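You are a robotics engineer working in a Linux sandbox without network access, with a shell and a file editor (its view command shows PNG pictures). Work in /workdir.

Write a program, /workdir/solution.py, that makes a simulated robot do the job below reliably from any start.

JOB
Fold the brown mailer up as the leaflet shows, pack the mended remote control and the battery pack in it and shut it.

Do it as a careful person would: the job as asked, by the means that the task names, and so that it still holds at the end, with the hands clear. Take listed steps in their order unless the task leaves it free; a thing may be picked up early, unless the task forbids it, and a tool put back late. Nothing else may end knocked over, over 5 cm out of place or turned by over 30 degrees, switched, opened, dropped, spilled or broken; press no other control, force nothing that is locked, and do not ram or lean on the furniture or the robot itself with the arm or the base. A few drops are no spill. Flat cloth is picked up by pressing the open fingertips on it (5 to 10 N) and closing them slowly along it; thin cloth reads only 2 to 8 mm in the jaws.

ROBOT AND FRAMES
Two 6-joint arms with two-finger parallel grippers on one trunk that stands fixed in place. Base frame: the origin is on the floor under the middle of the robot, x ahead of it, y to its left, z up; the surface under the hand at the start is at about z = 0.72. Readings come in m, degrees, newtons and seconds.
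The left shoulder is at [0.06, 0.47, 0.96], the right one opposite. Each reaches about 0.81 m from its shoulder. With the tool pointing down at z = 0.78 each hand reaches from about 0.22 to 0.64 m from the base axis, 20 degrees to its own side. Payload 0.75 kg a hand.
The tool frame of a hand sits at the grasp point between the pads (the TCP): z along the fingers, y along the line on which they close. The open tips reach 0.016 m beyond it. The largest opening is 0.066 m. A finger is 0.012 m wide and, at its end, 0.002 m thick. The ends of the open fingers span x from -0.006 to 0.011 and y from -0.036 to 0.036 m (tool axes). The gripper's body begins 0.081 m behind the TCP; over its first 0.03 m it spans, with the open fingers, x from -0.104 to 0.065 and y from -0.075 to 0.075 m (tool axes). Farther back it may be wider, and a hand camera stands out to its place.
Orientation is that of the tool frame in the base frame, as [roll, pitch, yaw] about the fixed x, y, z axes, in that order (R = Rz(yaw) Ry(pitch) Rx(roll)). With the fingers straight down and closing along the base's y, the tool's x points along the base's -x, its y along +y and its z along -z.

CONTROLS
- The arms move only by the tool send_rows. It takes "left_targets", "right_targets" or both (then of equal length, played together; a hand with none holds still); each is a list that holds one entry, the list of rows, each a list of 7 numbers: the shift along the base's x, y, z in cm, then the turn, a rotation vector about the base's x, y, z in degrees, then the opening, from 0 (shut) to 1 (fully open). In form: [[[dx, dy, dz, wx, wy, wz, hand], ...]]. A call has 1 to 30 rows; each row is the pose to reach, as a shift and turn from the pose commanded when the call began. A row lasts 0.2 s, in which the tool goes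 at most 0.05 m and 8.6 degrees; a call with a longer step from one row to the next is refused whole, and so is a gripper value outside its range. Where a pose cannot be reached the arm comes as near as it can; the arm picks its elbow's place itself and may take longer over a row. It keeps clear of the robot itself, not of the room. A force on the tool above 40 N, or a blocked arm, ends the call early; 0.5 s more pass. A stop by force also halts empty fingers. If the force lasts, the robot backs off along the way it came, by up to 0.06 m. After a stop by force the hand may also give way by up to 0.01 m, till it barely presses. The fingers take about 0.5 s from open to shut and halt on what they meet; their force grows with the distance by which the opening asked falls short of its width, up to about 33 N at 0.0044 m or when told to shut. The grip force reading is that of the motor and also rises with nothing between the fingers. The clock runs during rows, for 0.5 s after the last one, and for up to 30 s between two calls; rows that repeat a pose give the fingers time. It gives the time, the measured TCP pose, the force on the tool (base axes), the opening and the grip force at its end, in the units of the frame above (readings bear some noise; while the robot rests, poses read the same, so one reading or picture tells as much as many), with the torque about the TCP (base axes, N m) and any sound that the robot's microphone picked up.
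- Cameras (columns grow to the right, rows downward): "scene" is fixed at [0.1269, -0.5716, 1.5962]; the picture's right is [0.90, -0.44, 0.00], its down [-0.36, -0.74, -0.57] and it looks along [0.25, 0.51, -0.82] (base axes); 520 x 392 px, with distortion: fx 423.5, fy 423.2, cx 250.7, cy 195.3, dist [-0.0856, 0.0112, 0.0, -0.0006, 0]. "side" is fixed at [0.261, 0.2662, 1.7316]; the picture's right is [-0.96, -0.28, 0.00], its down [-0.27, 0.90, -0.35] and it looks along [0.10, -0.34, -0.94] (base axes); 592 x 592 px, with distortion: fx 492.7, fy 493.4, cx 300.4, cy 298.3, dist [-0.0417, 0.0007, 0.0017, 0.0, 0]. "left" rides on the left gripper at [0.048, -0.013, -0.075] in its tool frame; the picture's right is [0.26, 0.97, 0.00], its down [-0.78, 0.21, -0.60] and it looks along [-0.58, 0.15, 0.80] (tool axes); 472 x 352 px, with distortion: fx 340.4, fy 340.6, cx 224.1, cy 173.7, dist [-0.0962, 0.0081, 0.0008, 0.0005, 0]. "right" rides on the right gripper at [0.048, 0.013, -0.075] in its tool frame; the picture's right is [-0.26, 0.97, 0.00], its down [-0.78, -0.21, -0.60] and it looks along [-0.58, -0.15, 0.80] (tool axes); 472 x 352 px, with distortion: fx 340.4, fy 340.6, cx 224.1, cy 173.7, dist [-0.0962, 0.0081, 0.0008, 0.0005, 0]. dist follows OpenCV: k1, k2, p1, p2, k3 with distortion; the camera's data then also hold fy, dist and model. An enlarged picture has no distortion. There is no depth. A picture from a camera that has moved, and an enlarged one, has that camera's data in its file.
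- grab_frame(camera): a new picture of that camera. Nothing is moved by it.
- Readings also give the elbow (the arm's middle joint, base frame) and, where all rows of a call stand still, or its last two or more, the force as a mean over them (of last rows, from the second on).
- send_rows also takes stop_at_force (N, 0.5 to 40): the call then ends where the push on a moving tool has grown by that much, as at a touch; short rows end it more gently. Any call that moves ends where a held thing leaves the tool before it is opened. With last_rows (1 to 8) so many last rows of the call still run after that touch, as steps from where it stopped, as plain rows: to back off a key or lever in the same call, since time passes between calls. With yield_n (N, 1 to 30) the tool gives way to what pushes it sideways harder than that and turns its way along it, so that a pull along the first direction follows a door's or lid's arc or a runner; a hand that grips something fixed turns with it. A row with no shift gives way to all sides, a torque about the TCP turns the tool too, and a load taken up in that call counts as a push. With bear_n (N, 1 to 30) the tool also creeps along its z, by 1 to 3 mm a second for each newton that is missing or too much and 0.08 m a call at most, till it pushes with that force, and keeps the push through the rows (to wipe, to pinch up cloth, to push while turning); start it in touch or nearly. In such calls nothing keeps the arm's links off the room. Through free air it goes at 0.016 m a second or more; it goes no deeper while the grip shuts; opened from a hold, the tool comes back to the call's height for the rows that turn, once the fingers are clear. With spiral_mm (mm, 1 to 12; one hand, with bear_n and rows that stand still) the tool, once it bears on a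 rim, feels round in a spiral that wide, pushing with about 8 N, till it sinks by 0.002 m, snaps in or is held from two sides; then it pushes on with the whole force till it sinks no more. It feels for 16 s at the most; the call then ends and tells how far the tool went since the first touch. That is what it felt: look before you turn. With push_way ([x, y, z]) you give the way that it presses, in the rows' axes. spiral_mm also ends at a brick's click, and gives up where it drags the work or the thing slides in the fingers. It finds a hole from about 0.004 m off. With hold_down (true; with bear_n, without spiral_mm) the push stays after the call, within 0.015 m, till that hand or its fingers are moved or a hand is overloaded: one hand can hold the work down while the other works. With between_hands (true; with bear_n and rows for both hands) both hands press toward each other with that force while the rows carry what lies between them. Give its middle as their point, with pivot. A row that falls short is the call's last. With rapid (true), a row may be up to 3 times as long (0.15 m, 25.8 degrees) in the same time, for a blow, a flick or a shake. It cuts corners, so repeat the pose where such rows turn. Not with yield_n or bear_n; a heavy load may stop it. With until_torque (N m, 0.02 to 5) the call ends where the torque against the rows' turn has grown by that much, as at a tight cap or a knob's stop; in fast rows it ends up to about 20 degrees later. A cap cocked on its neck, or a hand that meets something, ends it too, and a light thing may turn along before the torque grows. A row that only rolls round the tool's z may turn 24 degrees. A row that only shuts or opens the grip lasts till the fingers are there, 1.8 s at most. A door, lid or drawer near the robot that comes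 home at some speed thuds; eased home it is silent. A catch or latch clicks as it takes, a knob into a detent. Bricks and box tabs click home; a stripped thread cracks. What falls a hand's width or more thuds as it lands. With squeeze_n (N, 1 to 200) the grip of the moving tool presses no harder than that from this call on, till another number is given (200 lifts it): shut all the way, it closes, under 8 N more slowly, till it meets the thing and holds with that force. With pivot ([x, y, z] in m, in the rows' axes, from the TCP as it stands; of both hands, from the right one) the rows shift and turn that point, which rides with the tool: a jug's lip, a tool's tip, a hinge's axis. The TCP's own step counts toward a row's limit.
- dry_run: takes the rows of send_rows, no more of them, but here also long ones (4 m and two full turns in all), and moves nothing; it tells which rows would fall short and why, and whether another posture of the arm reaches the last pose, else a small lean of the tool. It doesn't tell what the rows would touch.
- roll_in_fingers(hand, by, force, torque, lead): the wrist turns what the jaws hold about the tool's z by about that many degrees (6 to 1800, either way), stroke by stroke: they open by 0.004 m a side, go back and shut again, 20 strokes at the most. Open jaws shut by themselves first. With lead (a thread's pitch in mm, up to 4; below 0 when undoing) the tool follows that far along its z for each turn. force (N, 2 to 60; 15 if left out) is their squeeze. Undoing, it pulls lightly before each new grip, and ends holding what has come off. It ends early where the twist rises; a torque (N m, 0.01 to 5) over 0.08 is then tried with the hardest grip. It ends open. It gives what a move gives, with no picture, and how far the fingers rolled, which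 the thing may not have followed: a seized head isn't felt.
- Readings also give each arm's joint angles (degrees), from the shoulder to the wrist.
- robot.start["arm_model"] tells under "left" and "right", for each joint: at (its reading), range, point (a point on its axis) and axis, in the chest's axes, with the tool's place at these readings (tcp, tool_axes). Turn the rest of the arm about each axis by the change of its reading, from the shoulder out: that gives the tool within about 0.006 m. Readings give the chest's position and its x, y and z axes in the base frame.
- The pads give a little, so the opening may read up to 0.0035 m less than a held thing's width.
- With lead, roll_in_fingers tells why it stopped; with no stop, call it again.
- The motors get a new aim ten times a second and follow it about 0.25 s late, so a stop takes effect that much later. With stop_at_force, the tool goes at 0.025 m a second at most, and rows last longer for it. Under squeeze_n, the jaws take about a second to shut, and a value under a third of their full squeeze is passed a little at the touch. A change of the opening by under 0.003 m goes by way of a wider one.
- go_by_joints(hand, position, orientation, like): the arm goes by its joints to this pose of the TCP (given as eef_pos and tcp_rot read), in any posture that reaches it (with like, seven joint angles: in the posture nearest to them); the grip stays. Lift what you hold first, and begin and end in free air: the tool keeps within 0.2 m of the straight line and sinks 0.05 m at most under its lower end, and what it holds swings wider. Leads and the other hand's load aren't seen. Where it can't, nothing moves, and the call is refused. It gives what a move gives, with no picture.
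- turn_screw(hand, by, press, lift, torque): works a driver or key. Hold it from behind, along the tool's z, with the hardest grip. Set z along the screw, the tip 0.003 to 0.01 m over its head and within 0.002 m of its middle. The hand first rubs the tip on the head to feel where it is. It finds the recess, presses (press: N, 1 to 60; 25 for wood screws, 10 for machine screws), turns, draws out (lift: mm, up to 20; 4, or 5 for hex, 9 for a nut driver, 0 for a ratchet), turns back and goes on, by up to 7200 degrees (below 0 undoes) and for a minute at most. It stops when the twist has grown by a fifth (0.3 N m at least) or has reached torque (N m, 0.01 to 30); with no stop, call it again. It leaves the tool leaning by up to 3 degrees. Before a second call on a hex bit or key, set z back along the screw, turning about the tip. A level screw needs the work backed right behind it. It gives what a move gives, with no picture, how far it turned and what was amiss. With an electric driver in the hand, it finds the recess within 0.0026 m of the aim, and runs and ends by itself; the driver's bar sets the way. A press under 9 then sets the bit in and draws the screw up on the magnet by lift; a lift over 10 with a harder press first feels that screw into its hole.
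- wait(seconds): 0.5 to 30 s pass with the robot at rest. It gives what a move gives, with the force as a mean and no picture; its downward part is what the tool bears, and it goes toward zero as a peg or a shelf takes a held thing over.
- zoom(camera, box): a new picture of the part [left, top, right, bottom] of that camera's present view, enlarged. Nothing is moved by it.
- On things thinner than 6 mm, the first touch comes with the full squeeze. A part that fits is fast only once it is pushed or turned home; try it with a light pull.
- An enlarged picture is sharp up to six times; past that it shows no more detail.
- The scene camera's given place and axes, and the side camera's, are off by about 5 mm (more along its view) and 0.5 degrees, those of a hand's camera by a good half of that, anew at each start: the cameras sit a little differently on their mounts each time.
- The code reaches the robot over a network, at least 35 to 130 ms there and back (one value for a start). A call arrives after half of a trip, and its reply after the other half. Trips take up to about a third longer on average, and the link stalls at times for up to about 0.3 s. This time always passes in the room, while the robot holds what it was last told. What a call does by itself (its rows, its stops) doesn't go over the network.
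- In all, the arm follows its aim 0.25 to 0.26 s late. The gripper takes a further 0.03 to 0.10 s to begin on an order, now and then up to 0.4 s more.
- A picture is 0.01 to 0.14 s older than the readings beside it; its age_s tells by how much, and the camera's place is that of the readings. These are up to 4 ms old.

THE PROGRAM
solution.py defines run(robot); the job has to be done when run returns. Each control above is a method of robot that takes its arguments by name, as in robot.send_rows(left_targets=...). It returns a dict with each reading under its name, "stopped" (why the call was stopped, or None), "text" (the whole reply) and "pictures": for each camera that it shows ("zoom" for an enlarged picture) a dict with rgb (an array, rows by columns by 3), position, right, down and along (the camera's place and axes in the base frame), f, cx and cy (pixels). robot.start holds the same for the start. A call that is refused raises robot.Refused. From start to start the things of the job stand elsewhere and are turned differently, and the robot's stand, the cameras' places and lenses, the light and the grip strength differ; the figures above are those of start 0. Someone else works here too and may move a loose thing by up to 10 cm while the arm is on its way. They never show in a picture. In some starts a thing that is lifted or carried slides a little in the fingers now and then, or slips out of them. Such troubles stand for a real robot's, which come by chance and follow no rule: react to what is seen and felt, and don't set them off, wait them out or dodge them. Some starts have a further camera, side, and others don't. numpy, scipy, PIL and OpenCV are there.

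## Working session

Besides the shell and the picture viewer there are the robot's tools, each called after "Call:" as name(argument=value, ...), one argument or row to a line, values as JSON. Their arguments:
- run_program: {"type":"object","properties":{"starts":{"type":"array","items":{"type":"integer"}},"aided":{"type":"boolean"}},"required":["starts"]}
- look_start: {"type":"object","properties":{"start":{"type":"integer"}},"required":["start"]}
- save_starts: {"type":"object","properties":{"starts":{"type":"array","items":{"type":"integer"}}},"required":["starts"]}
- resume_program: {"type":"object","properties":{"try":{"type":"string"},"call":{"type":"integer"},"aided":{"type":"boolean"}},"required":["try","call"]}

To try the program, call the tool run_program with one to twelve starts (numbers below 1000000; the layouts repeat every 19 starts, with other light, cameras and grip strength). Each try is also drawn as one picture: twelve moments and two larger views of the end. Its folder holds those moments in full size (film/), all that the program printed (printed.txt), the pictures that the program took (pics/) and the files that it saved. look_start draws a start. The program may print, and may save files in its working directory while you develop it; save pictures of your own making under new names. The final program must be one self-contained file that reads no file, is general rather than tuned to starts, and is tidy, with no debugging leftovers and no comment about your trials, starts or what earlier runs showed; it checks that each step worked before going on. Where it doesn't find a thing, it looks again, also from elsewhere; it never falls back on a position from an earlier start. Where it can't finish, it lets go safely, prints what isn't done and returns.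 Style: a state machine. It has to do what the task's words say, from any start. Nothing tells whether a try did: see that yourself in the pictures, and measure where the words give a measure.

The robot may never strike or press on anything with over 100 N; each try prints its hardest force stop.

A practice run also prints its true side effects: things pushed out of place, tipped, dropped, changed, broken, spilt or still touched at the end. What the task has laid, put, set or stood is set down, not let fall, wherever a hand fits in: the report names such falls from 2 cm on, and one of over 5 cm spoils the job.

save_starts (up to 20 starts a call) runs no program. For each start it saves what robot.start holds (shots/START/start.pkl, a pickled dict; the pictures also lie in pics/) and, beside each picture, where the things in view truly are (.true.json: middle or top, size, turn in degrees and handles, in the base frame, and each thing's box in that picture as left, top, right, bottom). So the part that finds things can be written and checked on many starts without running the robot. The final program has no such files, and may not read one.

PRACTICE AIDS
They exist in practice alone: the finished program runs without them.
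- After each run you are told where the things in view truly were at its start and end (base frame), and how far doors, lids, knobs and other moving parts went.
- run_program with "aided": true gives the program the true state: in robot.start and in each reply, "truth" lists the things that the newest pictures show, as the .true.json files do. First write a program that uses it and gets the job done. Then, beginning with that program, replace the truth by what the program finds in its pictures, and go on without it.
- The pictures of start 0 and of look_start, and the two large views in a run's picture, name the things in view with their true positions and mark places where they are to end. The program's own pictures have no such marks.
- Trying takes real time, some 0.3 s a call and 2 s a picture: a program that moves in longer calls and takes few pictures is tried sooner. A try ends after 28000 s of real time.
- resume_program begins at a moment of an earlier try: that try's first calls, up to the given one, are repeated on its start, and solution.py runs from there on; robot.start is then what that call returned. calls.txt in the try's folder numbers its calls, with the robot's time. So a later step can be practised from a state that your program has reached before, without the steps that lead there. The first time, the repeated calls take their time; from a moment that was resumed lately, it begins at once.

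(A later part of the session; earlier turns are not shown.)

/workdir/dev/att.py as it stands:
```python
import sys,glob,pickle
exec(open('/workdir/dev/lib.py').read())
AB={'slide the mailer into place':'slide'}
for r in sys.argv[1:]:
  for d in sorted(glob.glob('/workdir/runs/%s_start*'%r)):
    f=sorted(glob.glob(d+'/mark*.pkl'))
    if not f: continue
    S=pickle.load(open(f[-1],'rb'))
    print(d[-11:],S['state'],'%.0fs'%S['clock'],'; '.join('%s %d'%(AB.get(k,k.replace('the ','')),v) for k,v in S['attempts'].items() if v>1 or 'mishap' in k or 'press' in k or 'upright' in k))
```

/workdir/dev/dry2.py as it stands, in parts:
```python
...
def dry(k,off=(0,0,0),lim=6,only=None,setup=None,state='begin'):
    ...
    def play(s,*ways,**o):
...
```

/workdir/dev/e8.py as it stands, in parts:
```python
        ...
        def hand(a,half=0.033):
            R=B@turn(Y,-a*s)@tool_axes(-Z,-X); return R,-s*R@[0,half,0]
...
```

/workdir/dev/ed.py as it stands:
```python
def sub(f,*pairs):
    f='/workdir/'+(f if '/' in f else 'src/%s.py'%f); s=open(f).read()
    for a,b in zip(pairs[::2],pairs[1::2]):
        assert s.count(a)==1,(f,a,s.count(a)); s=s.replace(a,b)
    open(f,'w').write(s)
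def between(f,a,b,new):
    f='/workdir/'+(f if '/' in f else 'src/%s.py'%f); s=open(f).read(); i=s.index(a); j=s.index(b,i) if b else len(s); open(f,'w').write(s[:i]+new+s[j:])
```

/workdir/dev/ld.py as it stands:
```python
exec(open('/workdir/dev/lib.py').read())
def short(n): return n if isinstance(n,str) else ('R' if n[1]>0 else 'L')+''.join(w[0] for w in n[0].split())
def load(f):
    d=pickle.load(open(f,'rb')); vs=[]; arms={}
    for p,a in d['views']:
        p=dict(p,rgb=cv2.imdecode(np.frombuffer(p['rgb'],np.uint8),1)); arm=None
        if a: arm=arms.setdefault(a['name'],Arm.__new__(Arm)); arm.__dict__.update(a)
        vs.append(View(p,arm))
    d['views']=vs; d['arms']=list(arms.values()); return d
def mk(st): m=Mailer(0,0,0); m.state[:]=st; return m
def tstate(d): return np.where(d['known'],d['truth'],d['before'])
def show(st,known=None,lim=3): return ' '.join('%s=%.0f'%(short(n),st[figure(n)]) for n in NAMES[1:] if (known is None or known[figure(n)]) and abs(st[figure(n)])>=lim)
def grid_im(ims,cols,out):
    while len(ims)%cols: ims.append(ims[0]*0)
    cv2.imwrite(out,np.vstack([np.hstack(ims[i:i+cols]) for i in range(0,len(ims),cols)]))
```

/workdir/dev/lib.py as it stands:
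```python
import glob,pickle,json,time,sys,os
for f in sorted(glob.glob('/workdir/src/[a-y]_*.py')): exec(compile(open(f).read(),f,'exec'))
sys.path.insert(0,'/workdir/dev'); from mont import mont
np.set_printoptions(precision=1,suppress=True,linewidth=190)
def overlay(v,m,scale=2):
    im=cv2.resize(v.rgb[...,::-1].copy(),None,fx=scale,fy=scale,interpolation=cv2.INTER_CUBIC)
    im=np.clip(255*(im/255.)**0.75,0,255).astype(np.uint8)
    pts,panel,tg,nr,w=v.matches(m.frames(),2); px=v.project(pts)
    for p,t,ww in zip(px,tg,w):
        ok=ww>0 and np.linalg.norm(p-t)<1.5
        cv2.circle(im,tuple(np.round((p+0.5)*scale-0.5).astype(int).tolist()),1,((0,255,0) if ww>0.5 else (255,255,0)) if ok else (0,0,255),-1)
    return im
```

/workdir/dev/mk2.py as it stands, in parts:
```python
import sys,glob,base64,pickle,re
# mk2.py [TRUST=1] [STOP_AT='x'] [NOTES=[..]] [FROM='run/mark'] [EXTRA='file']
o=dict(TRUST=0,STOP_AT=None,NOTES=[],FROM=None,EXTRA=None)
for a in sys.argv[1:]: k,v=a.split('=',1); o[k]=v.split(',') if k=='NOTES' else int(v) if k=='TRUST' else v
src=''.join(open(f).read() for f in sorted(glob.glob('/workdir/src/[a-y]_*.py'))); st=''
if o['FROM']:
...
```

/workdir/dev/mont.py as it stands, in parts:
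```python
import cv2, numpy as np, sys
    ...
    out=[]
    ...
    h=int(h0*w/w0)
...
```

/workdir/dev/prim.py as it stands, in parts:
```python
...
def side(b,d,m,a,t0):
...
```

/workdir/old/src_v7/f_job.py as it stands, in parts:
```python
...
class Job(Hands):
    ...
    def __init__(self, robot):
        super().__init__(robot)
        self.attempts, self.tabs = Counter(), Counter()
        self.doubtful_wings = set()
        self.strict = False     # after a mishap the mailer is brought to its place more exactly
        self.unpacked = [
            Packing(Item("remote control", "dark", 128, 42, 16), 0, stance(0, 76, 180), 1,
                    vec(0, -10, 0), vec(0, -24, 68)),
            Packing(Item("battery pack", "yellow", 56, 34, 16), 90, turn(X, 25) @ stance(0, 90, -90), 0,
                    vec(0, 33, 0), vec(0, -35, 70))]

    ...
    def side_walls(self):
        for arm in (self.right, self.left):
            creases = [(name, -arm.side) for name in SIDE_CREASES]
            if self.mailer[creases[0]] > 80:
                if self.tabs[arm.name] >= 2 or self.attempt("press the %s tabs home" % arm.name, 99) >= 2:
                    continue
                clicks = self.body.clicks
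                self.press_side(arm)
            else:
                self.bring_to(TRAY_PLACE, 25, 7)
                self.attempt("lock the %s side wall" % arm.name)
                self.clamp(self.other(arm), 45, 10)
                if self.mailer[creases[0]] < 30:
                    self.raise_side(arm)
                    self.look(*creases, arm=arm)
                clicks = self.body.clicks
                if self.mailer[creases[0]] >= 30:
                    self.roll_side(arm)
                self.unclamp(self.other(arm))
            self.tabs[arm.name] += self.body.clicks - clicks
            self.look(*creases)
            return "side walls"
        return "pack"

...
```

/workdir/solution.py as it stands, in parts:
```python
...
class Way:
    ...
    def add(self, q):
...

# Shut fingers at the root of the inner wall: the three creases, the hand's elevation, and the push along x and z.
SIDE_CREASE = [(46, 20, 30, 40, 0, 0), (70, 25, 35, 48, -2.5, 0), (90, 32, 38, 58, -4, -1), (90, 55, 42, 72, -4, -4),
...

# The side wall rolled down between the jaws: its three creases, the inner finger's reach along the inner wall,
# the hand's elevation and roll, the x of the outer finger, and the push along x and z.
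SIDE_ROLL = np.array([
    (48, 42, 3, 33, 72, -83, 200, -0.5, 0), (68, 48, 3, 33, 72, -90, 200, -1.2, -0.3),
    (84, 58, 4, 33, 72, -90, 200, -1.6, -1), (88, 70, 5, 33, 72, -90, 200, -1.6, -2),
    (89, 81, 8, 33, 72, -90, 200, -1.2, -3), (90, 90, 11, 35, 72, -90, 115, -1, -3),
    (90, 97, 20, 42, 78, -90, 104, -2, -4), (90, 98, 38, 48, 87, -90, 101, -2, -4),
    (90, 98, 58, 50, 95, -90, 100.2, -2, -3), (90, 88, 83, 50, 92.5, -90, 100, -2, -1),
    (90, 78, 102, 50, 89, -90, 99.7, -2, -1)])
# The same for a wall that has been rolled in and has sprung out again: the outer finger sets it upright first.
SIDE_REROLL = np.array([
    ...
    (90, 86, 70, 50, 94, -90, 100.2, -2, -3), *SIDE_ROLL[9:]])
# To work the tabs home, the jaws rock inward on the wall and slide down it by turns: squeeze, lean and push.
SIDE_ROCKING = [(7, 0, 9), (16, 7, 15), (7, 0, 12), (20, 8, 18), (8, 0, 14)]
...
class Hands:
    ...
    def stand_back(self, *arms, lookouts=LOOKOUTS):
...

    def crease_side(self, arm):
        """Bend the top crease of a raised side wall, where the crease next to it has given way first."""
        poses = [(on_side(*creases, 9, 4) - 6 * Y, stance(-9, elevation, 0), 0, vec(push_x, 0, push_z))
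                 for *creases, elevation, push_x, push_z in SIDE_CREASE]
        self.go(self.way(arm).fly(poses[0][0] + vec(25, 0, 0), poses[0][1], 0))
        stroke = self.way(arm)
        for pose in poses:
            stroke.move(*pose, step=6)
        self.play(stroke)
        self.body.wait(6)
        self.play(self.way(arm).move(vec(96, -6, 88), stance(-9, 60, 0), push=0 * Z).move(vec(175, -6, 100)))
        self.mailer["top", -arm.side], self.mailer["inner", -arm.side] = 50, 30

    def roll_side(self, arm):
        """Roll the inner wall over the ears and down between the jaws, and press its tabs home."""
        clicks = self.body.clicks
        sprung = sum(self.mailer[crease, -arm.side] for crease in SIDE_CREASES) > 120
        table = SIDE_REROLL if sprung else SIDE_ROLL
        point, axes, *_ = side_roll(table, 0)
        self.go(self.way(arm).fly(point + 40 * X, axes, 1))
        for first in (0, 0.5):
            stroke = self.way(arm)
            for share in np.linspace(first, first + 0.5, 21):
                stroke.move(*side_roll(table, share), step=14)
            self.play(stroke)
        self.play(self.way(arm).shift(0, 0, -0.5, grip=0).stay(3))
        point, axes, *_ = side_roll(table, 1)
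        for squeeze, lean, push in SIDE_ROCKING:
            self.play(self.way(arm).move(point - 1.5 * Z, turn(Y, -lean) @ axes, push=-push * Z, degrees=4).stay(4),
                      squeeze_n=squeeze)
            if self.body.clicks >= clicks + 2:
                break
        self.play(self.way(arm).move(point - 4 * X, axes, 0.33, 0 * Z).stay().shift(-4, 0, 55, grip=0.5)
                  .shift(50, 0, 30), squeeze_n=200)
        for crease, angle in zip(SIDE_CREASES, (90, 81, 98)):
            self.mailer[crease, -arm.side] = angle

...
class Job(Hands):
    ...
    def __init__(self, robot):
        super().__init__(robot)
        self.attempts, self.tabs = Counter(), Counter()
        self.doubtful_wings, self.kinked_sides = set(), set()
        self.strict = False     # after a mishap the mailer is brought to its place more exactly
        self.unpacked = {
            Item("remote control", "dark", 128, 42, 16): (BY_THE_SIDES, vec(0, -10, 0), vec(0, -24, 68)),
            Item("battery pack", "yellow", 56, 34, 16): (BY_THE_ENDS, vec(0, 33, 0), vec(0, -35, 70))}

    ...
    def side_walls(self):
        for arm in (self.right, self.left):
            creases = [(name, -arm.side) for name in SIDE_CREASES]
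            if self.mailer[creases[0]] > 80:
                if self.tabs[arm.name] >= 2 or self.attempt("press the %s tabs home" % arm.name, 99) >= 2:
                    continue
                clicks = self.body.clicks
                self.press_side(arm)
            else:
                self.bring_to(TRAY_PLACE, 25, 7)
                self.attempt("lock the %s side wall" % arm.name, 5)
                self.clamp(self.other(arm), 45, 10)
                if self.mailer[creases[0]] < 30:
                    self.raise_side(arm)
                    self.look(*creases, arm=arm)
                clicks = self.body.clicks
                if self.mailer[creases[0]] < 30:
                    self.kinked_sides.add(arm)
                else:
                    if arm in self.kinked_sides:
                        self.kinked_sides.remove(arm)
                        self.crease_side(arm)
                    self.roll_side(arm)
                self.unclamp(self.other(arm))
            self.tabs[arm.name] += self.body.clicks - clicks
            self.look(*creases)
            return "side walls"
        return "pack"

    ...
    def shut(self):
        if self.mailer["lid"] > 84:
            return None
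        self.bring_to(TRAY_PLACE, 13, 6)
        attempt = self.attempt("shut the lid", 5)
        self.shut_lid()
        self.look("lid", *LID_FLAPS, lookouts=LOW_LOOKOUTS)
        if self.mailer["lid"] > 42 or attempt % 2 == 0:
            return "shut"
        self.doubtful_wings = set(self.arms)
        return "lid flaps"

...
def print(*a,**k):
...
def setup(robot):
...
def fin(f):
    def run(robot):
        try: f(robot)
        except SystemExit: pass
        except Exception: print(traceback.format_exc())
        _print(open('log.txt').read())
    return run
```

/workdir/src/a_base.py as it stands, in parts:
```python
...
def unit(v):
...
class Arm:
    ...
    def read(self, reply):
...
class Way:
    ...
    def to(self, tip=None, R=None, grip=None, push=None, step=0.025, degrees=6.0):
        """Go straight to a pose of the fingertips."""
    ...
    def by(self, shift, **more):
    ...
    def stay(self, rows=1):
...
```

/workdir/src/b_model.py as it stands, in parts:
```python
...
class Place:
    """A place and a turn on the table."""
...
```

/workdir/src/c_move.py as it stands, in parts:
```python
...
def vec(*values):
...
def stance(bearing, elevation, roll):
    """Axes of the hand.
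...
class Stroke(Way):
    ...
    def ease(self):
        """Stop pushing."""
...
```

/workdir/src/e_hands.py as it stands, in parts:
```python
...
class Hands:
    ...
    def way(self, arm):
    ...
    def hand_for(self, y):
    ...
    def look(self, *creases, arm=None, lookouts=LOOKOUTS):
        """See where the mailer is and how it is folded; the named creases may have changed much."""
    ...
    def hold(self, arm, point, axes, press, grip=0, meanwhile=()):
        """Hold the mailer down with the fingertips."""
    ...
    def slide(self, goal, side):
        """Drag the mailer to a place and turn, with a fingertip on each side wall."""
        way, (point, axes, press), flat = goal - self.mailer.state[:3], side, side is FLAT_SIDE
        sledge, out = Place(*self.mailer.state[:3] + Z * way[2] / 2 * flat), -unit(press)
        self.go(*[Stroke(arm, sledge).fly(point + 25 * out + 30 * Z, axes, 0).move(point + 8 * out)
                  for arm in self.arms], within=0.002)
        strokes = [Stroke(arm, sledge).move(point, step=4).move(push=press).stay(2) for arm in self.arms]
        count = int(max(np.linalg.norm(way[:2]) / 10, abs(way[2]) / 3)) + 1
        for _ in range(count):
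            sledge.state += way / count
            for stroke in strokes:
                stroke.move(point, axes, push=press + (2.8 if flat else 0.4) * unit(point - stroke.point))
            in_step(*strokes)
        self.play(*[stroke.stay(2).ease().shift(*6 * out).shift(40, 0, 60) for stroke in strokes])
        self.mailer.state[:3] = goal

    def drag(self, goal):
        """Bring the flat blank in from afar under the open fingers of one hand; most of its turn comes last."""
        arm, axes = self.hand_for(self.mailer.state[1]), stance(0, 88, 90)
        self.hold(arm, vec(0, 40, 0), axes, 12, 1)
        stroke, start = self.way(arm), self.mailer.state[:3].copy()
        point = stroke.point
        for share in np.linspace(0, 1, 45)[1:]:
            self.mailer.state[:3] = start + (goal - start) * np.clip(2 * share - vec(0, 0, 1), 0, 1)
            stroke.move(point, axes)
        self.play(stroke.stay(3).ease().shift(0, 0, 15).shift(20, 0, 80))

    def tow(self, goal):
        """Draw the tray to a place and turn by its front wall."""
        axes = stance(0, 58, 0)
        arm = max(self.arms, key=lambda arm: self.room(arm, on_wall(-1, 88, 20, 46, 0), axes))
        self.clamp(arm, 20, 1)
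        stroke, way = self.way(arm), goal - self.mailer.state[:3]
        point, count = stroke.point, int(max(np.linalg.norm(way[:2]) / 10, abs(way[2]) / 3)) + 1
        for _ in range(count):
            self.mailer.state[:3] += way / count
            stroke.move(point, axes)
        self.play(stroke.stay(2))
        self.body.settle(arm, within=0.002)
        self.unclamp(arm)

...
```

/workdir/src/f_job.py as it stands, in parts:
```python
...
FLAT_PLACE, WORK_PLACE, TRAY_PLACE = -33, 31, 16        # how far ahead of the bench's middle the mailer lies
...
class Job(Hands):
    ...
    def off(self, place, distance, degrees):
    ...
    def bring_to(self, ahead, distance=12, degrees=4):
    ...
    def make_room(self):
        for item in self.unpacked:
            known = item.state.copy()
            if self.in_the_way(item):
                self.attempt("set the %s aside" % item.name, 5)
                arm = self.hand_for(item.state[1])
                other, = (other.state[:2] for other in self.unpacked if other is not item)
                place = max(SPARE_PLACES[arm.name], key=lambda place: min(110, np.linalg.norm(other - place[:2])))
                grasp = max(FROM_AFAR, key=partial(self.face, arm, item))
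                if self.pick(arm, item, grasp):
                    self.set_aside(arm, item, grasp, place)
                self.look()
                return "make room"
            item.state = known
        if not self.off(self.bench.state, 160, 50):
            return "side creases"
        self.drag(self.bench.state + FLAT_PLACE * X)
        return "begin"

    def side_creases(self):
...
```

```bash
cd /workdir; cut -c1-200 runs/092_start36/log.txt | head -50; python3 dev/att.py 92
```

```text
-- m1 begin (call 0)
survey01 gauge [-1.7  0.2 -0.1] [array([-0.6,  0. ,  0.2,  1.5, -0.1,  0.6]), array([ 0.1,  0.1,  0.3, -0.5,  0.6, -1.3])]
look02 28s [268.6 232.  -26.2]  | err [ 0.2 -0.4  0. ]  q0.95 
-- m2 make_room (call 30)
item03 remote 0.97 [445.2 -70.9  25.9] z 0.728 err [-0.2 -0.1  0.1] 16 [100.   82.2  94.2]
item04 remote 0.97 [445.2 -70.9  25.9] z 0.728 err [-1.2 -1.1 -0.4] 16 [100.   64.3  68.6]
item05 local 0.00 [452.  -72.  203.5] [  62.5 -100.    -0. ]
look06 42s [268.6 232.  -26.2]  | err [ 0.3 -0.2  0. ]  q0.97 
item07 remote 0.96 [ 513.2 -123.    34.9] z 0.728 err [-0.2 -1.   0.6] 16 [100.   81.1  82.9]
item08 remote 0.99 [ 513.2 -123.    34.9] z 0.728 err [-1.2 -2.   1.1] 16 [100.   76.4  74.8]
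item09 local 0.96 [ 514. -125.  216.] [67.5 33.5 67.2]
     set_aside:1584 r miss [-1.7  2.  -2. ] F [-2.  -1.5  4.1] op 41.1 box [-0.3  0.2 -0. ] 
     set_aside:1585 r miss [-2.3  1.4 -1.9] F [ 0.2 -1.  -2.4] op 48.0 box [-0.3  0.2 -0. ] 
look10 71s [268.6 232.  -26.2]  | err [ 0.2 -0.4  0. ]  q0.95 
item11 remote 0.17 [ 589.1 -234.    42.9] z 0.728 err [-77.1 -94.   62.1] 16 [100.   37.1   5.3]
item12 remote 0.58 [ 589.1 -234.    42.9] z 0.728 err [-260.1   89.   -86.9] 16 [75.  29.8 42.5]
item13 batter 0.00 [542.4  94.  -33.1] z 0.728 err [-346.4 -195.   -70.9] 16 [ 61.3 -99.8  17. ]
item14 batter 0.99 [542.4  94.  -33.1] z 0.728 err [ 1.6 -0.  -0.9] 16 [100.   83.3  99. ]
item15 batter 1.00 [542.4  94.  -33.1] z 0.728 err [-0.4 -0.   0.1] 16 [100.   92.9 179.6]
item16 local 0.99 [542.  94. -33.] [100.   93.9 191.4]
     set_aside:1584 l miss [ 0.3 -0.4  0.2] F [ 4.4 -1.5  6.4] op 33.5 box [-0.3  0.5 -0.1] 
     set_aside:1585 l miss [ 1.5  0.5 -1.4] F [ 1.1 -0.4 -2.9] op 40.3 box [-0.3  0.5 -0.1] 
look17 97s [268.6 232.  -26.2]  | err [ 0.2 -0.2  0. ]  q0.95 
item18 remote 0.26 [ 589.1 -234.    42.9] z 0.728 err [-77.1 -91.   62.1] 16 [100.   29.6   4. ]
item19 remote 0.00 [ 589.1 -234.    42.9] z 0.728 err [-242.1   71.   -86.9] 16 [56.2 28.6 89.2]
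item20 batter 0.00 [536.6 327.  -68.1] z 0.728 err [-3.6 -2.  17.1] 16 [ 43.8  75.3 116. ]
item21 batter 0.95 [536.6 327.  -68.1] z 0.728 err [ 6.4  7.  13.6] 16 [100.   69.7  82.7]
     drag:1292 l miss [ 1.4 -0.1  0.8] F [ 1.4  1.8 11.3] op 66.1 box [-0.2  0.2 -0. ] 
     drag:1292 l miss [1.4 0.  0.8] F [-0.4  1.4 18.4] op 66.1 box [-0.2  0.2 -0. ] 
   STOP drag row 4 (left hand): the force on the tool passed its limit at 40 N (th
make room: stopped in row 4 (left hand): the force on the tool passed its limit at 40 N (the readings are from after the stop); the commanded pose is now the measured one
look22 114s [269.8 228.2 -26.1]  | err [-80.9  25.1 -81. ] back=8 lid=-11 flap=-5 Rbe=-35 Rw=-13 Lbe=51 Lw=76 q0.25 NOT OK
look23 114s [269.8 228.2 -26.1]  | err [ 0.4 -0.7  0.1] Lo=16 q0.84 
item24 remote 0.19 [ 589.1 -234.    42.9] z 0.728 err [-76.1 -98.   61.1] 16 [100.   38.1   5.2]
item25 remote 0.37 [ 589.1 -234.    42.9] z 0.728 err [-359.1  203.   -59.4] 16 [78.8  0.9  3.4]
item26 batter 0.00 [536.6 327.  -68.1] z 0.728 err [ 14.4  -1.  -74.4] 16 [ 31.2  83.  129.6]
item27 batter 0.96 [536.6 327.  -68.1] z 0.728 err [ 3.4  7.  -1.9] 16 [100.   79.2  88. ]
     drag:1292 l miss [2.3 0.8 0.7] F [ 0.6  2.2 15.1] op 66.1 box [-0.4  0.6 -0.2] Lfe=0 Lo=0 Lt=-0
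     drag:1292 l miss [2.2 1.1 0.6] F [ 1.6  2.4 21.1] op 66.1 box [-0.4  0.6 -0.2] Lfe=0 Lo=0 Lt=-0
   STOP drag row 5 (left hand): the force on the tool passed its limit at 40 N (th
make room: stopped in row 5 (left hand): the force on the tool passed its limit at 40 N (the readings are from after the stop); the commanded pose is now the measured one
look28 182s [272.5 221.5 -25.9]  | err [-67.2  40.8 -85.7] back=4 lid=-7 flap=6 Rbe=-21 Lbe=51 Lw=80 Lo=39 q0.26 NOT OK
look29 182s [272.5 221.5 -25.9]  | err [ 0.4 -0.8  0.2] Lo=4 q0.84 
item30 remote 0.24 [ 589.1 -234.    42.9] z 0.728 err [-79.1 -82.   62.6] 16 [100.   23.1   5.1]
item31 remote 0.00 [ 589.1 -234.    42.9] z 0.728 err [-249.1   80.   -87.4] 16 [57.5 25.2 88.3]
item32 batter 0.00 [536.6 327.  -68.1] z 0.728 err [-3.6 -2.  17.1] 16 [ 41.2  76.  102.1]
item33 batter 0.80 [536.6 327.  -68.1] z 0.728 err [ 4.4  6.  39.1] 16 [100.   66.4  65.5]
     drag:1292 l miss [2.8 1.4 0.8] F [ 2.8  2.2 14.9] op 66.1 box [-0.4  0.7 -0.2] Lfe=0 Lt=-0
     drag:1292 l miss [2.8 1.4 0.8] F [ 0.8  2.3 18.2] op 66.1 box [-0.4  0.7 -0.2] Lfe=0 Lt=-0
   STOP drag row 4 (left hand): the force on the tool passed its limit at 40 N (th
```

View /workdir/runs/092_start36/film.png

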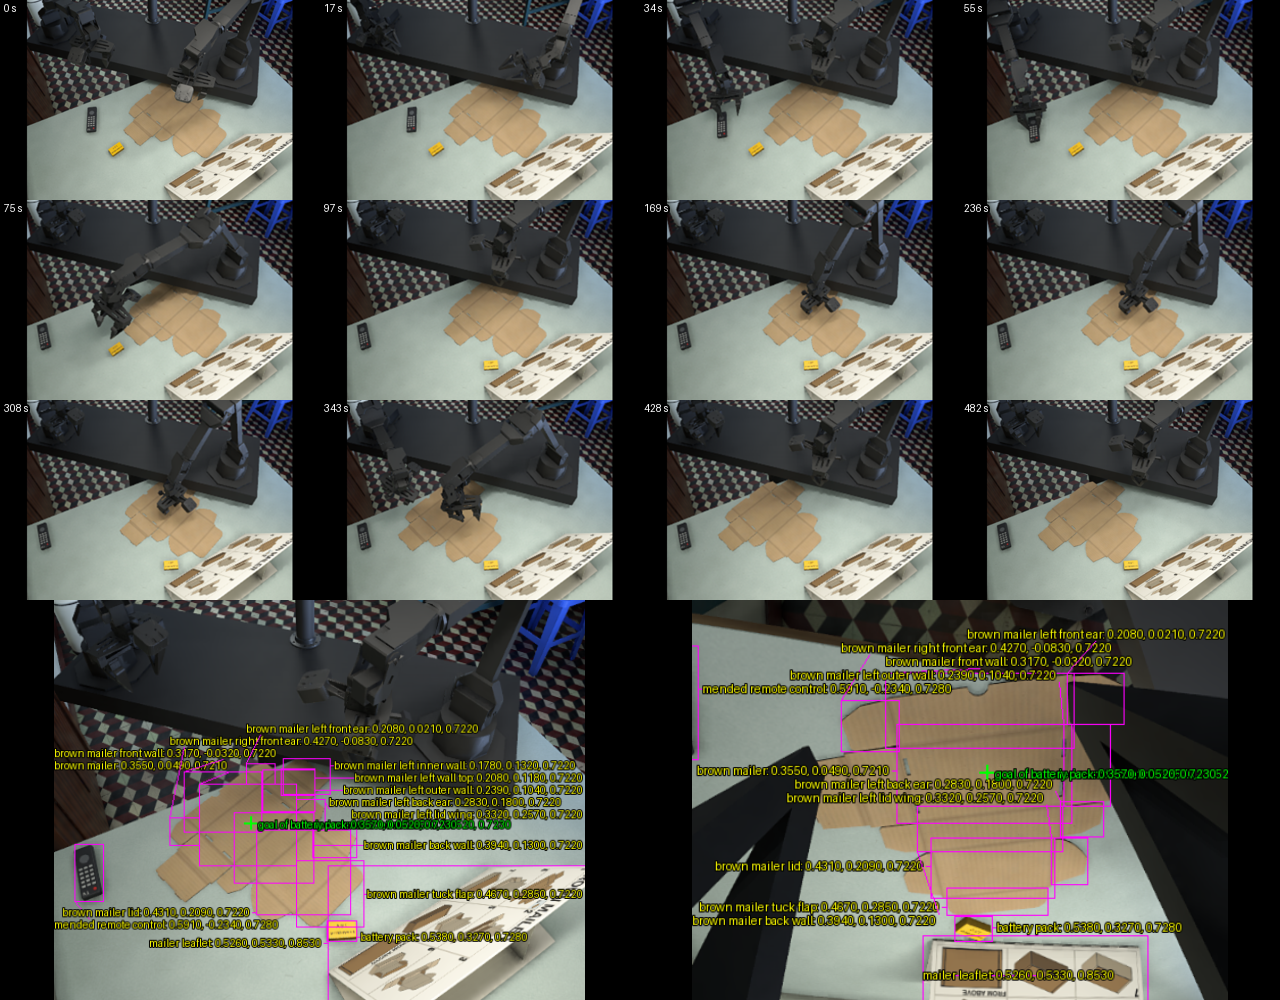

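```bash
cd /workdir && cut -c1-170 runs/092_start36/log.txt | grep -v "^item" | tail -n +30 | head -30; python3 dev/att.py 092; cat dev/att.py; python3 dev/pre.py 092
```

```text
     drag:1292 l miss [2.2 1.7 0.8] F [ 1.6  2.2 12.6] op 65.5 box [-0.4  0.5 -0.2] Lfe=0 Lo=1 Lt=-0
     drag:1292 l miss [2.4 1.7 0.7] F [-0.6  2.  14.5] op 65.5 box [-0.4  0.5 -0.2] Lfe=0 Lo=1 Lt=-0
     drag:1298 l miss [-0.6 -1.8 -1. ] F [-4.2  3.3 -0.7] op 65.6 box [36.6 -1.  64.7] Lfe=0 Lo=0 Lt=-0
-- m9 begin (call 111)
survey40 gauge [-0.3 -0.7 -0.1] [array([-0.6, -0.1,  0.3,  1.5, -0.1,  0.7]), array([ 0. ,  0.1,  0.4, -0.5,  0.6, -1.2])]
look41 349s [355.1  48.1 -25.3]  | err [-1.6  0.4 -0. ]  q0.91 
-- m10 make_room (call 139)
make room: the right arm cannot reach there
look46 354s [355.1  48.1 -25.3]  | err [-1.5  0.3 -0. ] Lfe=9 q0.92 
make room: the right arm cannot reach there
look51 385s [355.1  48.1 -25.3]  | err [-1.3  0.3 -0. ] Lfe=9 q0.92 
make room: the right arm cannot reach there
look56 408s [355.1  48.1 -25.3]  | err [-1.5  0.3 -0. ] Lfe=9 Lt=5 q0.92 
make room: the right arm cannot reach there
look61 431s [355.1  48.1 -25.3]  | err [-1.5  0.3 -0. ] Lfe=6 Lt=5 q0.91 
make room: the right arm cannot reach there
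look66 457s [355.1  48.1 -25.3]  | err [-1.6  0.4 -0. ] Lfe=9 Lt=5 Li=-5 q0.92 
make room: the right arm cannot reach there
Not done: could not go on after mishaps; the steps from 'make room' on are left.
092_start31 shut 789s slide 4; lift right side 2; lift left side 3; set walls upright 1
092_start35 shut 899s slide 7; lift right side 2; lift front wall 2; set walls upright 3; press right tabs home 1; fold lid's flaps with left hand 2
092_start36 make_room 457s find flat mailer 2; set remote control aside 2; go on after mishaps 8
092_start38 shut 763s slide 3; lift left side 2; set walls upright 1
092_start39 shut 801s slide 3; set walls upright 1; pack remote control 3; go on after mishaps 1; shut lid 2
092_start40 shut 768s slide 6; lift right side 2; set walls upright 1
import sys,glob,pickle
exec(open('/workdir/dev/lib.py').read())
AB={'slide the mailer into place':'slide'}
for r in sys.argv[1:]:
  for d in sorted(glob.glob('/workdir/runs/%s_start*'%r)):
    f=sorted(glob.glob(d+'/mark*.pkl'))
    if not f: continue
    S=pickle.load(open(f[-1],'rb'))
    print(d[-11:],S['state'],'%.0fs'%S['clock'],'; '.join('%s %d'%(AB.get(k,k.replace('the ','')),v) for k,v in S['attempts'].items() if v>1 or 'mishap' in k or 'press' in k or 'upright' in k))
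092:31 f86/86 b82/82 l11/12 | f81/81 b77/77 | f87/86 b83/83 Rfe88/88 Rbe91/91 Lfe87/87 Lbe89/91
092:35 f83/83 b82/83 l12/11 | f77/77 b77/77 | f83/83 b82/83 Rfe87/87 Rbe93/93 Lfe87/86 Lbe91/92
092:36 
092:38 f86/85 b82/82 l12/12 | f80/80 b78/79 | f87/86 b83/83 Rfe91/91 Rbe91/91 Lfe90/91 Lbe88/88
092:39 f86/86 b83/83 l12/12 | f82/82 b77/78 | f87/87 b82/83 Rfe89/88 Rbe90/90 Lfe88/88 Lbe90/92
092:40 f85/86 b82/82 l12/12 | f81/82 b77/78 | f86/87 b83/83 Rfe87/87 Rbe91/91 Lfe89/89 Lbe90/91
```

```bash
cd /workdir && python3 - <<'E'
exec(open('/workdir/dev/ed.py').read())
between('e_hands',"    def drag(self, goal):","    def tow(self",'''    def drag(self, goal):
        """Bring the flat blank in from afar under the fingertips of one hand."""
        arm = self.hand_for(self.mailer.state[1])
        self.hold(arm, vec(0, 40, 0), stance(0, 88, 90), 6)
        shift = np.r_[goal[:2] - self.mailer.state[:2], 0] / 1000
        stroke = self.way(arm).to(push=2.6 * unit(shift) - 6 * Z).by(shift, step=0.01)
        self.play(stroke.stay(3).ease().shift(0, 0, 15).shift(20, 0, 80))
        self.mailer.state[:2] = goal[:2]

''')
sub('f_job',"""        if not self.off(self.bench.state, 160, 50):
            return "side creases"
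        self.drag(self.bench.state + FLAT_PLACE * X)
        return "begin"
""","""        if not self.off(self.bench.state, 160, 180):
            return "side creases"
        self.drag(self.bench.state + FLAT_PLACE * X)
        self.look()
        if not self.off(self.bench.state, 160, 180):
            self.bring_to(FLAT_PLACE, 25, 10)
        return "begin"
""")
E
python3 dev/dry2.py "[17]" "(0,0,0)" 4 2>&1 | cut -c1-330; grep -A26 "pack" runs/092_start39/log.txt | cut -c1-170 | tail -32; grep -A9 side_walls runs/092_start35/log.txt | cut -c1-170; grep -h -A8 side_creases runs/092_start{31,35,38,40}/log.txt | grep "nip\|t=" | cut -c1-130
```

```text
17 make_room>bring_to>slide 122 of 14 {'lroom': (2, 13, '[ -55.   24.  140. -166.   14.  173.]'), 'lslab': (-25, 13, 'rail')}
17 UNREACHABLE [('make_room', 78), ('bring_to', 45), ('slide', 129)] [  64.7   32.6  120.8 -158.3    3.6  160.6] [  62.7   32.6  120.8  161.9    3.5 -163.8]
make room: the right arm cannot reach there
17 let_go 539 of 10 {'lroom': (2, 0, '[ -55.   24.  140. -166.   14.  173.]'), 'lslab': (-25, 0, 'rail')}
Not done: dry; the steps from 'make room' on are left.
17 97 s
-- m21 pack (call 215)
look22 481s [367.8  -0.2 -89.9]  | err [-1.1  0.6 -0.3] lid=4 Rw=-4 q0.95 
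item23 remote 0.99 [ 300.9 -345.2   26.5] z 0.728 err [1.1 0.2 0.5] 16 [100.   95.6  73.8]
item24 remote 0.97 [ 300.9 -345.2   26.5] z 0.728 err [-1.9 -0.8  0.5] 16 [100.   90.2  70.5]
item25 local 0.98 [ 299. -346.   27.] [63.7 72.6 64.6]
   STOP put row 9 (right hand): the held thing left the tool
pack: stopped in row 9 (right hand): the held thing left the tool; the commanded pose is now the measured one
look26 510s [368.   -0.2 -89.9]  | err [-0.8  0.4 -0.2] lid=4 q0.95 
item27 remote 0.99 [ 300.8 -347.2   30.5] z 0.728 err [2.2 0.2 0.5] 16 [100.   96.   77.2]
item28 remote 0.99 [ 300.8 -347.2   30.5] z 0.728 err [0.2 0.2 0.5] 16 [100.   78.7  68. ]
item29 local 0.92 [ 301. -347.   31.] [65.  70.8 76.8]
look30 554s [363.6  -6.  -89.2] lid=8 flap=1 Rw=-1 Lw=0 | err [-0.9  0.3 -0.2]  q0.99 
item31 local 0.22 [365.1   0.3 -90.1] [100.    6.9   5.1]
item32 remote 0.99 [348.9  -4.6 269.5] z 0.731 err [ 1.1  0.6 -1.5] 16 [100.   66.3  52.5]
item33 batter 1.00 [ 450.6 -373.6 -108.5] z 0.728 err [0.4 0.6 0.5] 16 [100.   78.8 135.4]
item34 batter 1.00 [ 450.6 -373.6 -108.5] z 0.728 err [0.4 0.6 0.5] 16 [100.   87.2 224. ]
item35 local 1.00 [ 451. -373.   72.] [100.   79.5 261.6]
look36 591s [363.6  -6.  -89.2] flap=1 Rw=-1 Lw=0 | err [-0.7  0.3 -0.2]  q0.99 
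item37 local 1.00 [399.8  -5.4 -89.4] [100.   91.6 133.1]
-- m26 lid_flaps (call 282)
look38 644s [366.6  -9.9 -89.2] back=85 lid=10 flap=1 Rw=-1 Lw=95 Lt=84 Li=95 | err [-0.7  0.  -0.2] Lw=4 q0.96 
look39 713s [368.9  -6.4 -89.3] back=85 lid=7 flap=49 Rw=92 Lw=95 | err [-1.2  0.5 -0.2] Rw=6 Lw=4 q0.95 
-- m29 shut (call 332)
look40 757s [363.9 -11.  -90.5] back=91 lid=54 Rw=92 Lw=95 | err [-0.   0.2 -0.1] Rw=-10 Lw=10 q0.98 
look41 801s [365.8 -10.7 -91. ] back=87 lid=95 Rw=92 Lw=95 | err [ 0.2  0.2 -0. ] lid=-5 Lw=-5 Lo=5 q0.97 
The mailer is folded, packed and shut.
-- m21 side_walls (call 231)
look24 486s [388.7   4.4 -86.8] front=90 Rbe=92 Ro=50 | err [ 0.2 -0.4 -0.1] Li=4 q0.89 
   STOP roll_side row 21 (right hand): the held thing left the tool
look25 525s [385.3   0.4 -88.9] Rfe=90 Ro=90 Rt=79 Ri=100 | err [-0.4 -0.6  0.1]  q0.96 
   TEXT heard: click, click
look26 536s [384.7  -0.2 -88.9] Ro=90 Rt=81 Ri=98 | err [-0.1 -0.8  0.3]  q0.95 
look27 564s [387.1  -9.7 -90.5] Lo=49 | err [-0.6 -1.5 -0.1] Rbe=4 Ro=4 q0.78 
   TEXT heard: click, click
look28 592s [387.8 -10.4 -90.8] Lfe=90 Lo=90 Lt=80 Li=100 | err [-0.8 -0.4 -0.1] Lfe=-4 q0.98 
-- m25 pack (call 297)
   nip r -2.5 60.7 [ 2.4 -3.4 -0.2]
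look09 69s [315.1   3.  -90.4] Rt=9 | err [-0.  0.  0.]  q0.98 
   nip r -3.2 57.3 [ 2.9 -5.4 -0.1]
look10 87s [311.5   4.2 -89. ] Rt=16 | err [-0.2  0.1 -0. ]  q0.97 
   nip l -2.5 60.4 [ 2.  -2.6 -0.7]
look11 107s [308.9   2.1 -90.6] Lt=1 | err [-0.2  0.  -0.1]  q0.97 
   nip r -2.5 58.6 [ 1.3 -2.7 -0.1]
look09 69s [311.7   3.3 -90.9] Rt=4 | err [-0.4 -0.1  0. ]  q0.97 
   nip r -3.2 58.8 [ 3.1 -2.6 -0.2]
look10 88s [309.5   6.9 -89.3] Rt=13 | err [-0.4 -0.1  0. ]  q0.95 
   nip l -2.5 60.4 [ 3.8 -2.4 -0.9]
   nip r -2.5 62.0 [ 1.7 -2.7 -0.1]
look08 56s [317.8   4.3 -91.1] Rt=15 | err [-0.1  0.1 -0. ] Rt=-4 q0.98 
   nip l -2.5 60.0 [ 4.  -3.4 -0.3]
look09 76s [314.7   4.5 -91.4] Lt=10 | err [-0.1 -0.1  0. ] Rt=-4 q0.97 
   nip l -3.2 58.1 [ 3.2 -5.6 -0.1]
look10 96s [311.8   2.9 -92.9] Lt=18 | err [-0.4 -0.  -0. ] Rt=-4 q0.97 
   nip r -2.5 61.3 [ 2.4 -2.2 -0.3]
look09 68s [313.5  -2.  -88.7] Rt=9 | err [-0.6 -0.7  0. ]  q0.97 
   nip r -3.2 60.6 [ 3.3 -4.3 -0.1]
look10 87s [310.6  -0.1 -87.5] Rt=15 | err [-0.7 -0.5  0. ]  q0.98 
   nip l -2.5 60.2 [ 1.9 -2.4 -1.2]
look11 107s [307.7   0.4 -88.2] Lt=15 | err [-0.4 -0.6  0. ] Li=4 q0.97 
```

```bash
cd /workdir && python3 - <<'E'
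exec(open('/workdir/dev/ed.py').read())
sub('e_hands','''        """Drag the mailer to a place and turn, with a fingertip on each side wall."""
''','''        """Drag the mailer to a place and toward a turn, with a fingertip on each side."""
''',"""        sledge, out = Place(*self.mailer.state[:3] + Z * way[2] / 2 * flat), -unit(press)
""","""        way[2], out = np.clip(way[2], -40, 40), -unit(press)
        sledge = Place(*self.mailer.state[:2], goal[2] - way[2] / 2 if flat else self.mailer.state[2])
""","""for stroke in strokes])
        self.mailer.state[:3] = goal
""","""for stroke in strokes])
        self.mailer.state[:3] += way
""")
E
python3 dev/dry2.py "[17]" "(0,0,0)" 4 2>&1 | cut -c1-330; ls runs/092_start39/film runs/092_start39/pics | tail -22
```

```text
17 make_room>bring_to>slide 132 of 26 {'rslab': (3, 23, 'rail')}
17 lid_up>raise_back 196 of 9 {'rroom': (3, 6, '[ 32.  67.  54.  74.  39. 164.]')}
17 front_wall>bring_to>slide 132 of 19 {'l:Lbe': (3, 15, 'fing'), 'r:Rbe': (3, 15, 'fing')}
17 back_wall>fold_back 252 of 33 {'rroom': (3, 2, '[ 27.  67.  57. 108.  58. 104.]')}
17 walls_upright>right_back 306 of 24 {'l:lid': (3, 3, 'fing'), 'l:Lw': (3, 15, 'fing')}
17 pack>put 440 of 19 {'r:front': (3, 2, 'fing')}
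17 lid_flaps>fold_flap 452 of 27 {'r:Rw': (3, 26, 'fing')}
17 lid_flaps>fold_flap 456 of 14 {'r:Rw': (3, 2, 'fing')}
The mailer is folded, packed and shut.
17 737 s
311_right.json
311_right.png
323_left.json
323_left.png
324_right.json
324_right.png
347_left.json
347_left.png
348_right.json
348_right.png
377_left.json
377_left.png
378_right.json
378_right.png
399_left.json
399_left.png
400_right.json
400_right.png
419_left.json
419_left.png
420_right.json
420_right.png
```

```bash
cd /workdir && python3 dev/mont.py view/e39.png 2 560 runs/092_start39/pics/{399_left,400_right,419_left,420_right}.png $(ls runs/092_start39/film/* | tail -1) $(ls runs/092_start40/pics/*right.png | tail -1); python3 dev/mk2.py NOTES=drag,slide
```

```text
(no output)
```

View /workdir/view/e39.png

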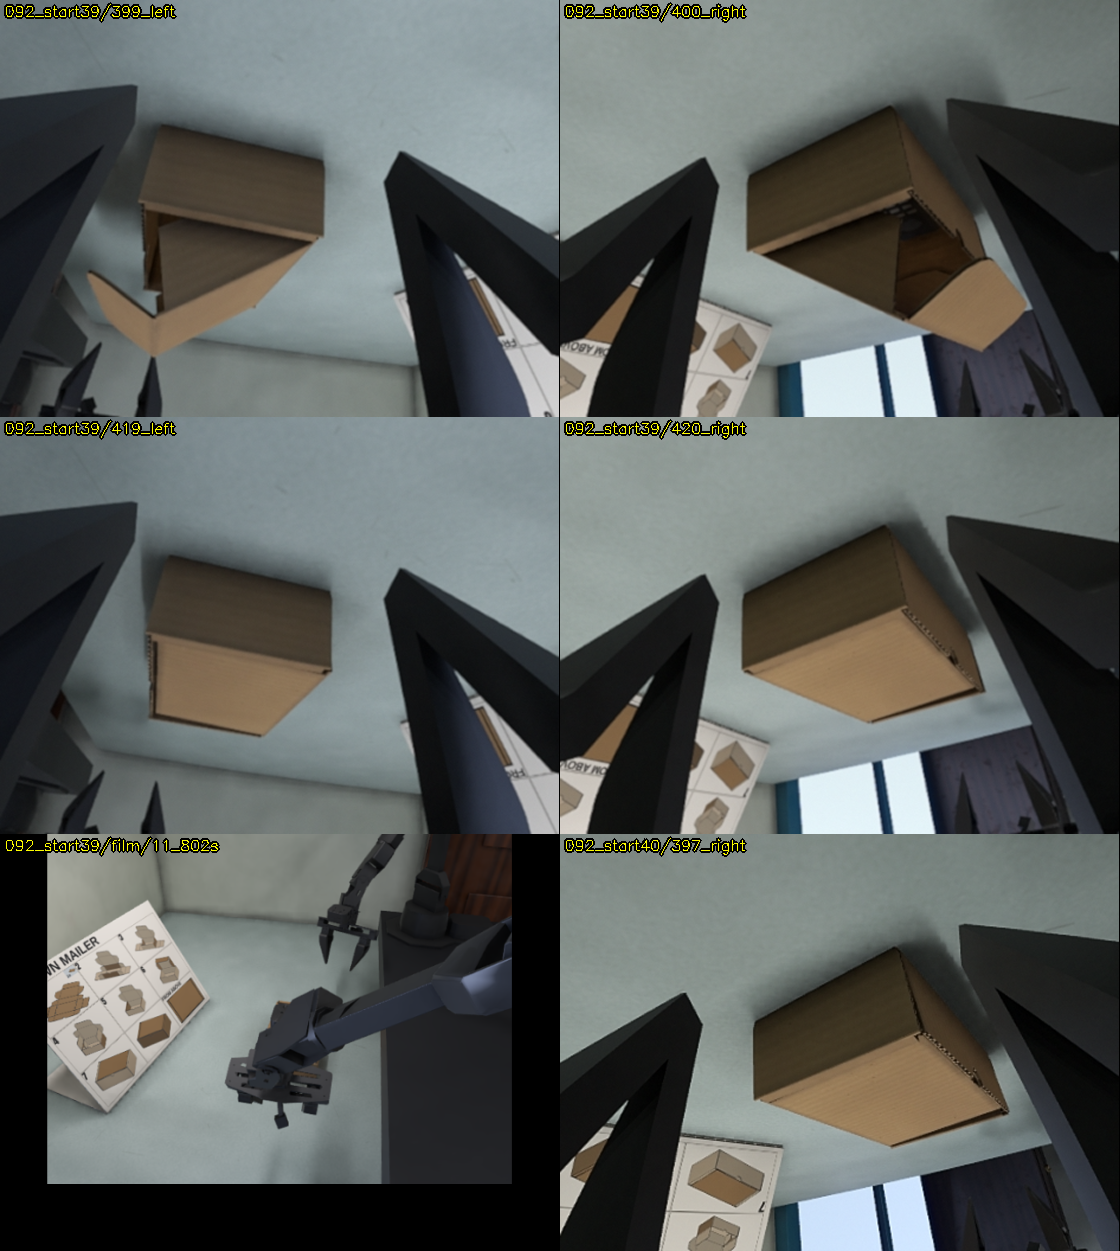

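```bash
cd /workdir && python3 - <<'E'
exec(open('/workdir/dev/ed.py').read())
between('c_move',"# Shut fingers at the root of the inner wall","# The side wall rolled down","")
between('c_move',"# The same for a wall that has been","# To work the tabs home",'''# The same for a wall that has been rolled in and has sprung out again. The outer finger sets it upright first;
# the inner one then drags down close to the fold, which bends the top crease more than the inner one.
SIDE_REROLL = np.array([
    (52, 55, 42, 28, 66, -61, 200, 0, 0), (52, 55, 61, 48, 60, -61, 133, 0, -1),
    (70, 55, 46, 47, 60, -61, 116, -3, 0), (90, 55, 30, 43, 60, -61, 101, -3.5, 0),
    (90, 35, 68, 13, 56, -61, 101, -3.5, -2), (90, 50, 75, 13, 60, -63, 101, -3.5, -13),
    (90, 65, 76, 16, 68, -70, 101, -3, -15), (90, 80, 77, 21, 78, -80, 100.5, -2.5, -13),
    (90, 86, 80, 32, 90, -90, 100.2, -2, -8), *SIDE_ROLL[9:]])
''')
between('e_hands',"    def crease_side(","    def roll_side(","")
sub('f_job',"self.doubtful_wings, self.kinked_sides = set(), set()","self.doubtful_wings = set()",
"""                if self.mailer[creases[0]] < 30:
                    self.kinked_sides.add(arm)
                else:
                    if arm in self.kinked_sides:
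                        self.kinked_sides.remove(arm)
                        self.crease_side(arm)
                    self.roll_side(arm)
""","""                if self.mailer[creases[0]] >= 30:
                    self.roll_side(arm)
""","""        if self.mailer["lid"] > 84:
""","""        if self.mailer["lid"] > 84:
            self.stand_back(*self.arms)
""")
E
cat > /tmp/d4.py <<'E'
__name__='x'; exec(open('/workdir/dev/dry2.py').read())
def su(job):
    m=job.mailer; m.state[:3]=P
    m['front']=m['back']=86; m['lid']=10
    for s in (1,-1):
        m['outer',s]=52;m['top',s]=35;m['inner',s]=72;m['front ear',s]=m['back ear',s]=88
    job.unpacked={}
for P in ((366,0,-90),(388,8,-85),(388,-8,-95),(345,0,-90)): print(P); dry(0,(0,0,0),6,['roll_side'],su,'side walls')
E
python3 /tmp/d4.py | cut -c1-250
cat > /tmp/kink.py <<'E'
@fin
def run(robot):
    job,state=setup(robot); job.attempts['lock the right side wall']=2; job.attempts['lock the left side wall']=9; job.run(state)
E
python3 dev/mk2.py FROM=90/31/18 EXTRA=/tmp/kink.py STOP_AT=pack NOTES=roll_side,raise_side
sed -i 's/for first in (0, 0.5):/for first in np.arange(0,1,0.1):/; s/np.linspace(first, first + 0.5, 21)/np.linspace(first, first + 0.1, 5)/' solution.py
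```

```text
(366, 0, -90)
0 side_walls>roll_side 332 of 23 {'rroom': (3, 18, '[  44.   28.  114.   69.   20. -172.]')}
0 side_walls>roll_side 332 of 23 {'lroom': (3, 18, '[-44.  28. 114. -69.  20. 172.]')}
The mailer is folded, packed and shut.
0 207 s
(388, 8, -85)
0 side_walls>roll_side 332 of 23 {'lroom': (5, 18, '[-43.  28. 114. -69.  18. 170.]')}
The mailer is folded, packed and shut.
0 217 s
(388, -8, -95)
0 side_walls>roll_side 332 of 23 {'rroom': (5, 18, '[  43.   28.  114.   69.   18. -170.]')}
The mailer is folded, packed and shut.
0 217 s
(345, 0, -90)
0 UNREACHABLE [('side_walls', 169), ('roll_side', 331)] [  45.8   26.4  118.    74.2   18.6 -176.1] [  46.6   27.1  116.8   70.1   17.9 -171.4]
side walls: the right arm cannot reach there
Not done: dry; the steps from 'side walls' on are left.
0 17 s
090_start31 side_walls clock 434.1 ['210 434.1 s grab_frame', '211 434.2 s grab_frame', '212 439.3 s send_rows'] call 211
```

```bash
cd /workdir && python3 - <<'E'
exec(open('/workdir/dev/ed.py').read())
sub('c_move',"43, 60, -61","43, 60, -58","13, 56, -61","13, 57, -52","13, 60, -63","13, 61, -58","16, 68, -70","16, 68, -68")
E
python3 /tmp/d4.py | cut -c1-250
python3 dev/mk2.py FROM=90/31/18 EXTRA=/tmp/kink.py STOP_AT=pack NOTES=roll_side,raise_side
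sed -i 's/for first in (0, 0.5):/for first in (np.arange(0,1,0.1) if sprung else (0,0.5)):/; s/np.linspace(first, first + 0.5, 21)/(np.linspace(first, first + 0.1, 5) if sprung else np.linspace(first, first + 0.5, 21))/' solution.py; sed -i "s/_print(open('log.txt').read())/pass/" solution.py
```

```text
(366, 0, -90)
The mailer is folded, packed and shut.
0 207 s
(388, 8, -85)
The mailer is folded, packed and shut.
0 217 s
(388, -8, -95)
The mailer is folded, packed and shut.
0 217 s
(345, 0, -90)
The mailer is folded, packed and shut.
0 217 s
090_start31 side_walls clock 434.1 ['210 434.1 s grab_frame', '211 434.2 s grab_frame', '212 439.3 s send_rows'] call 211
```

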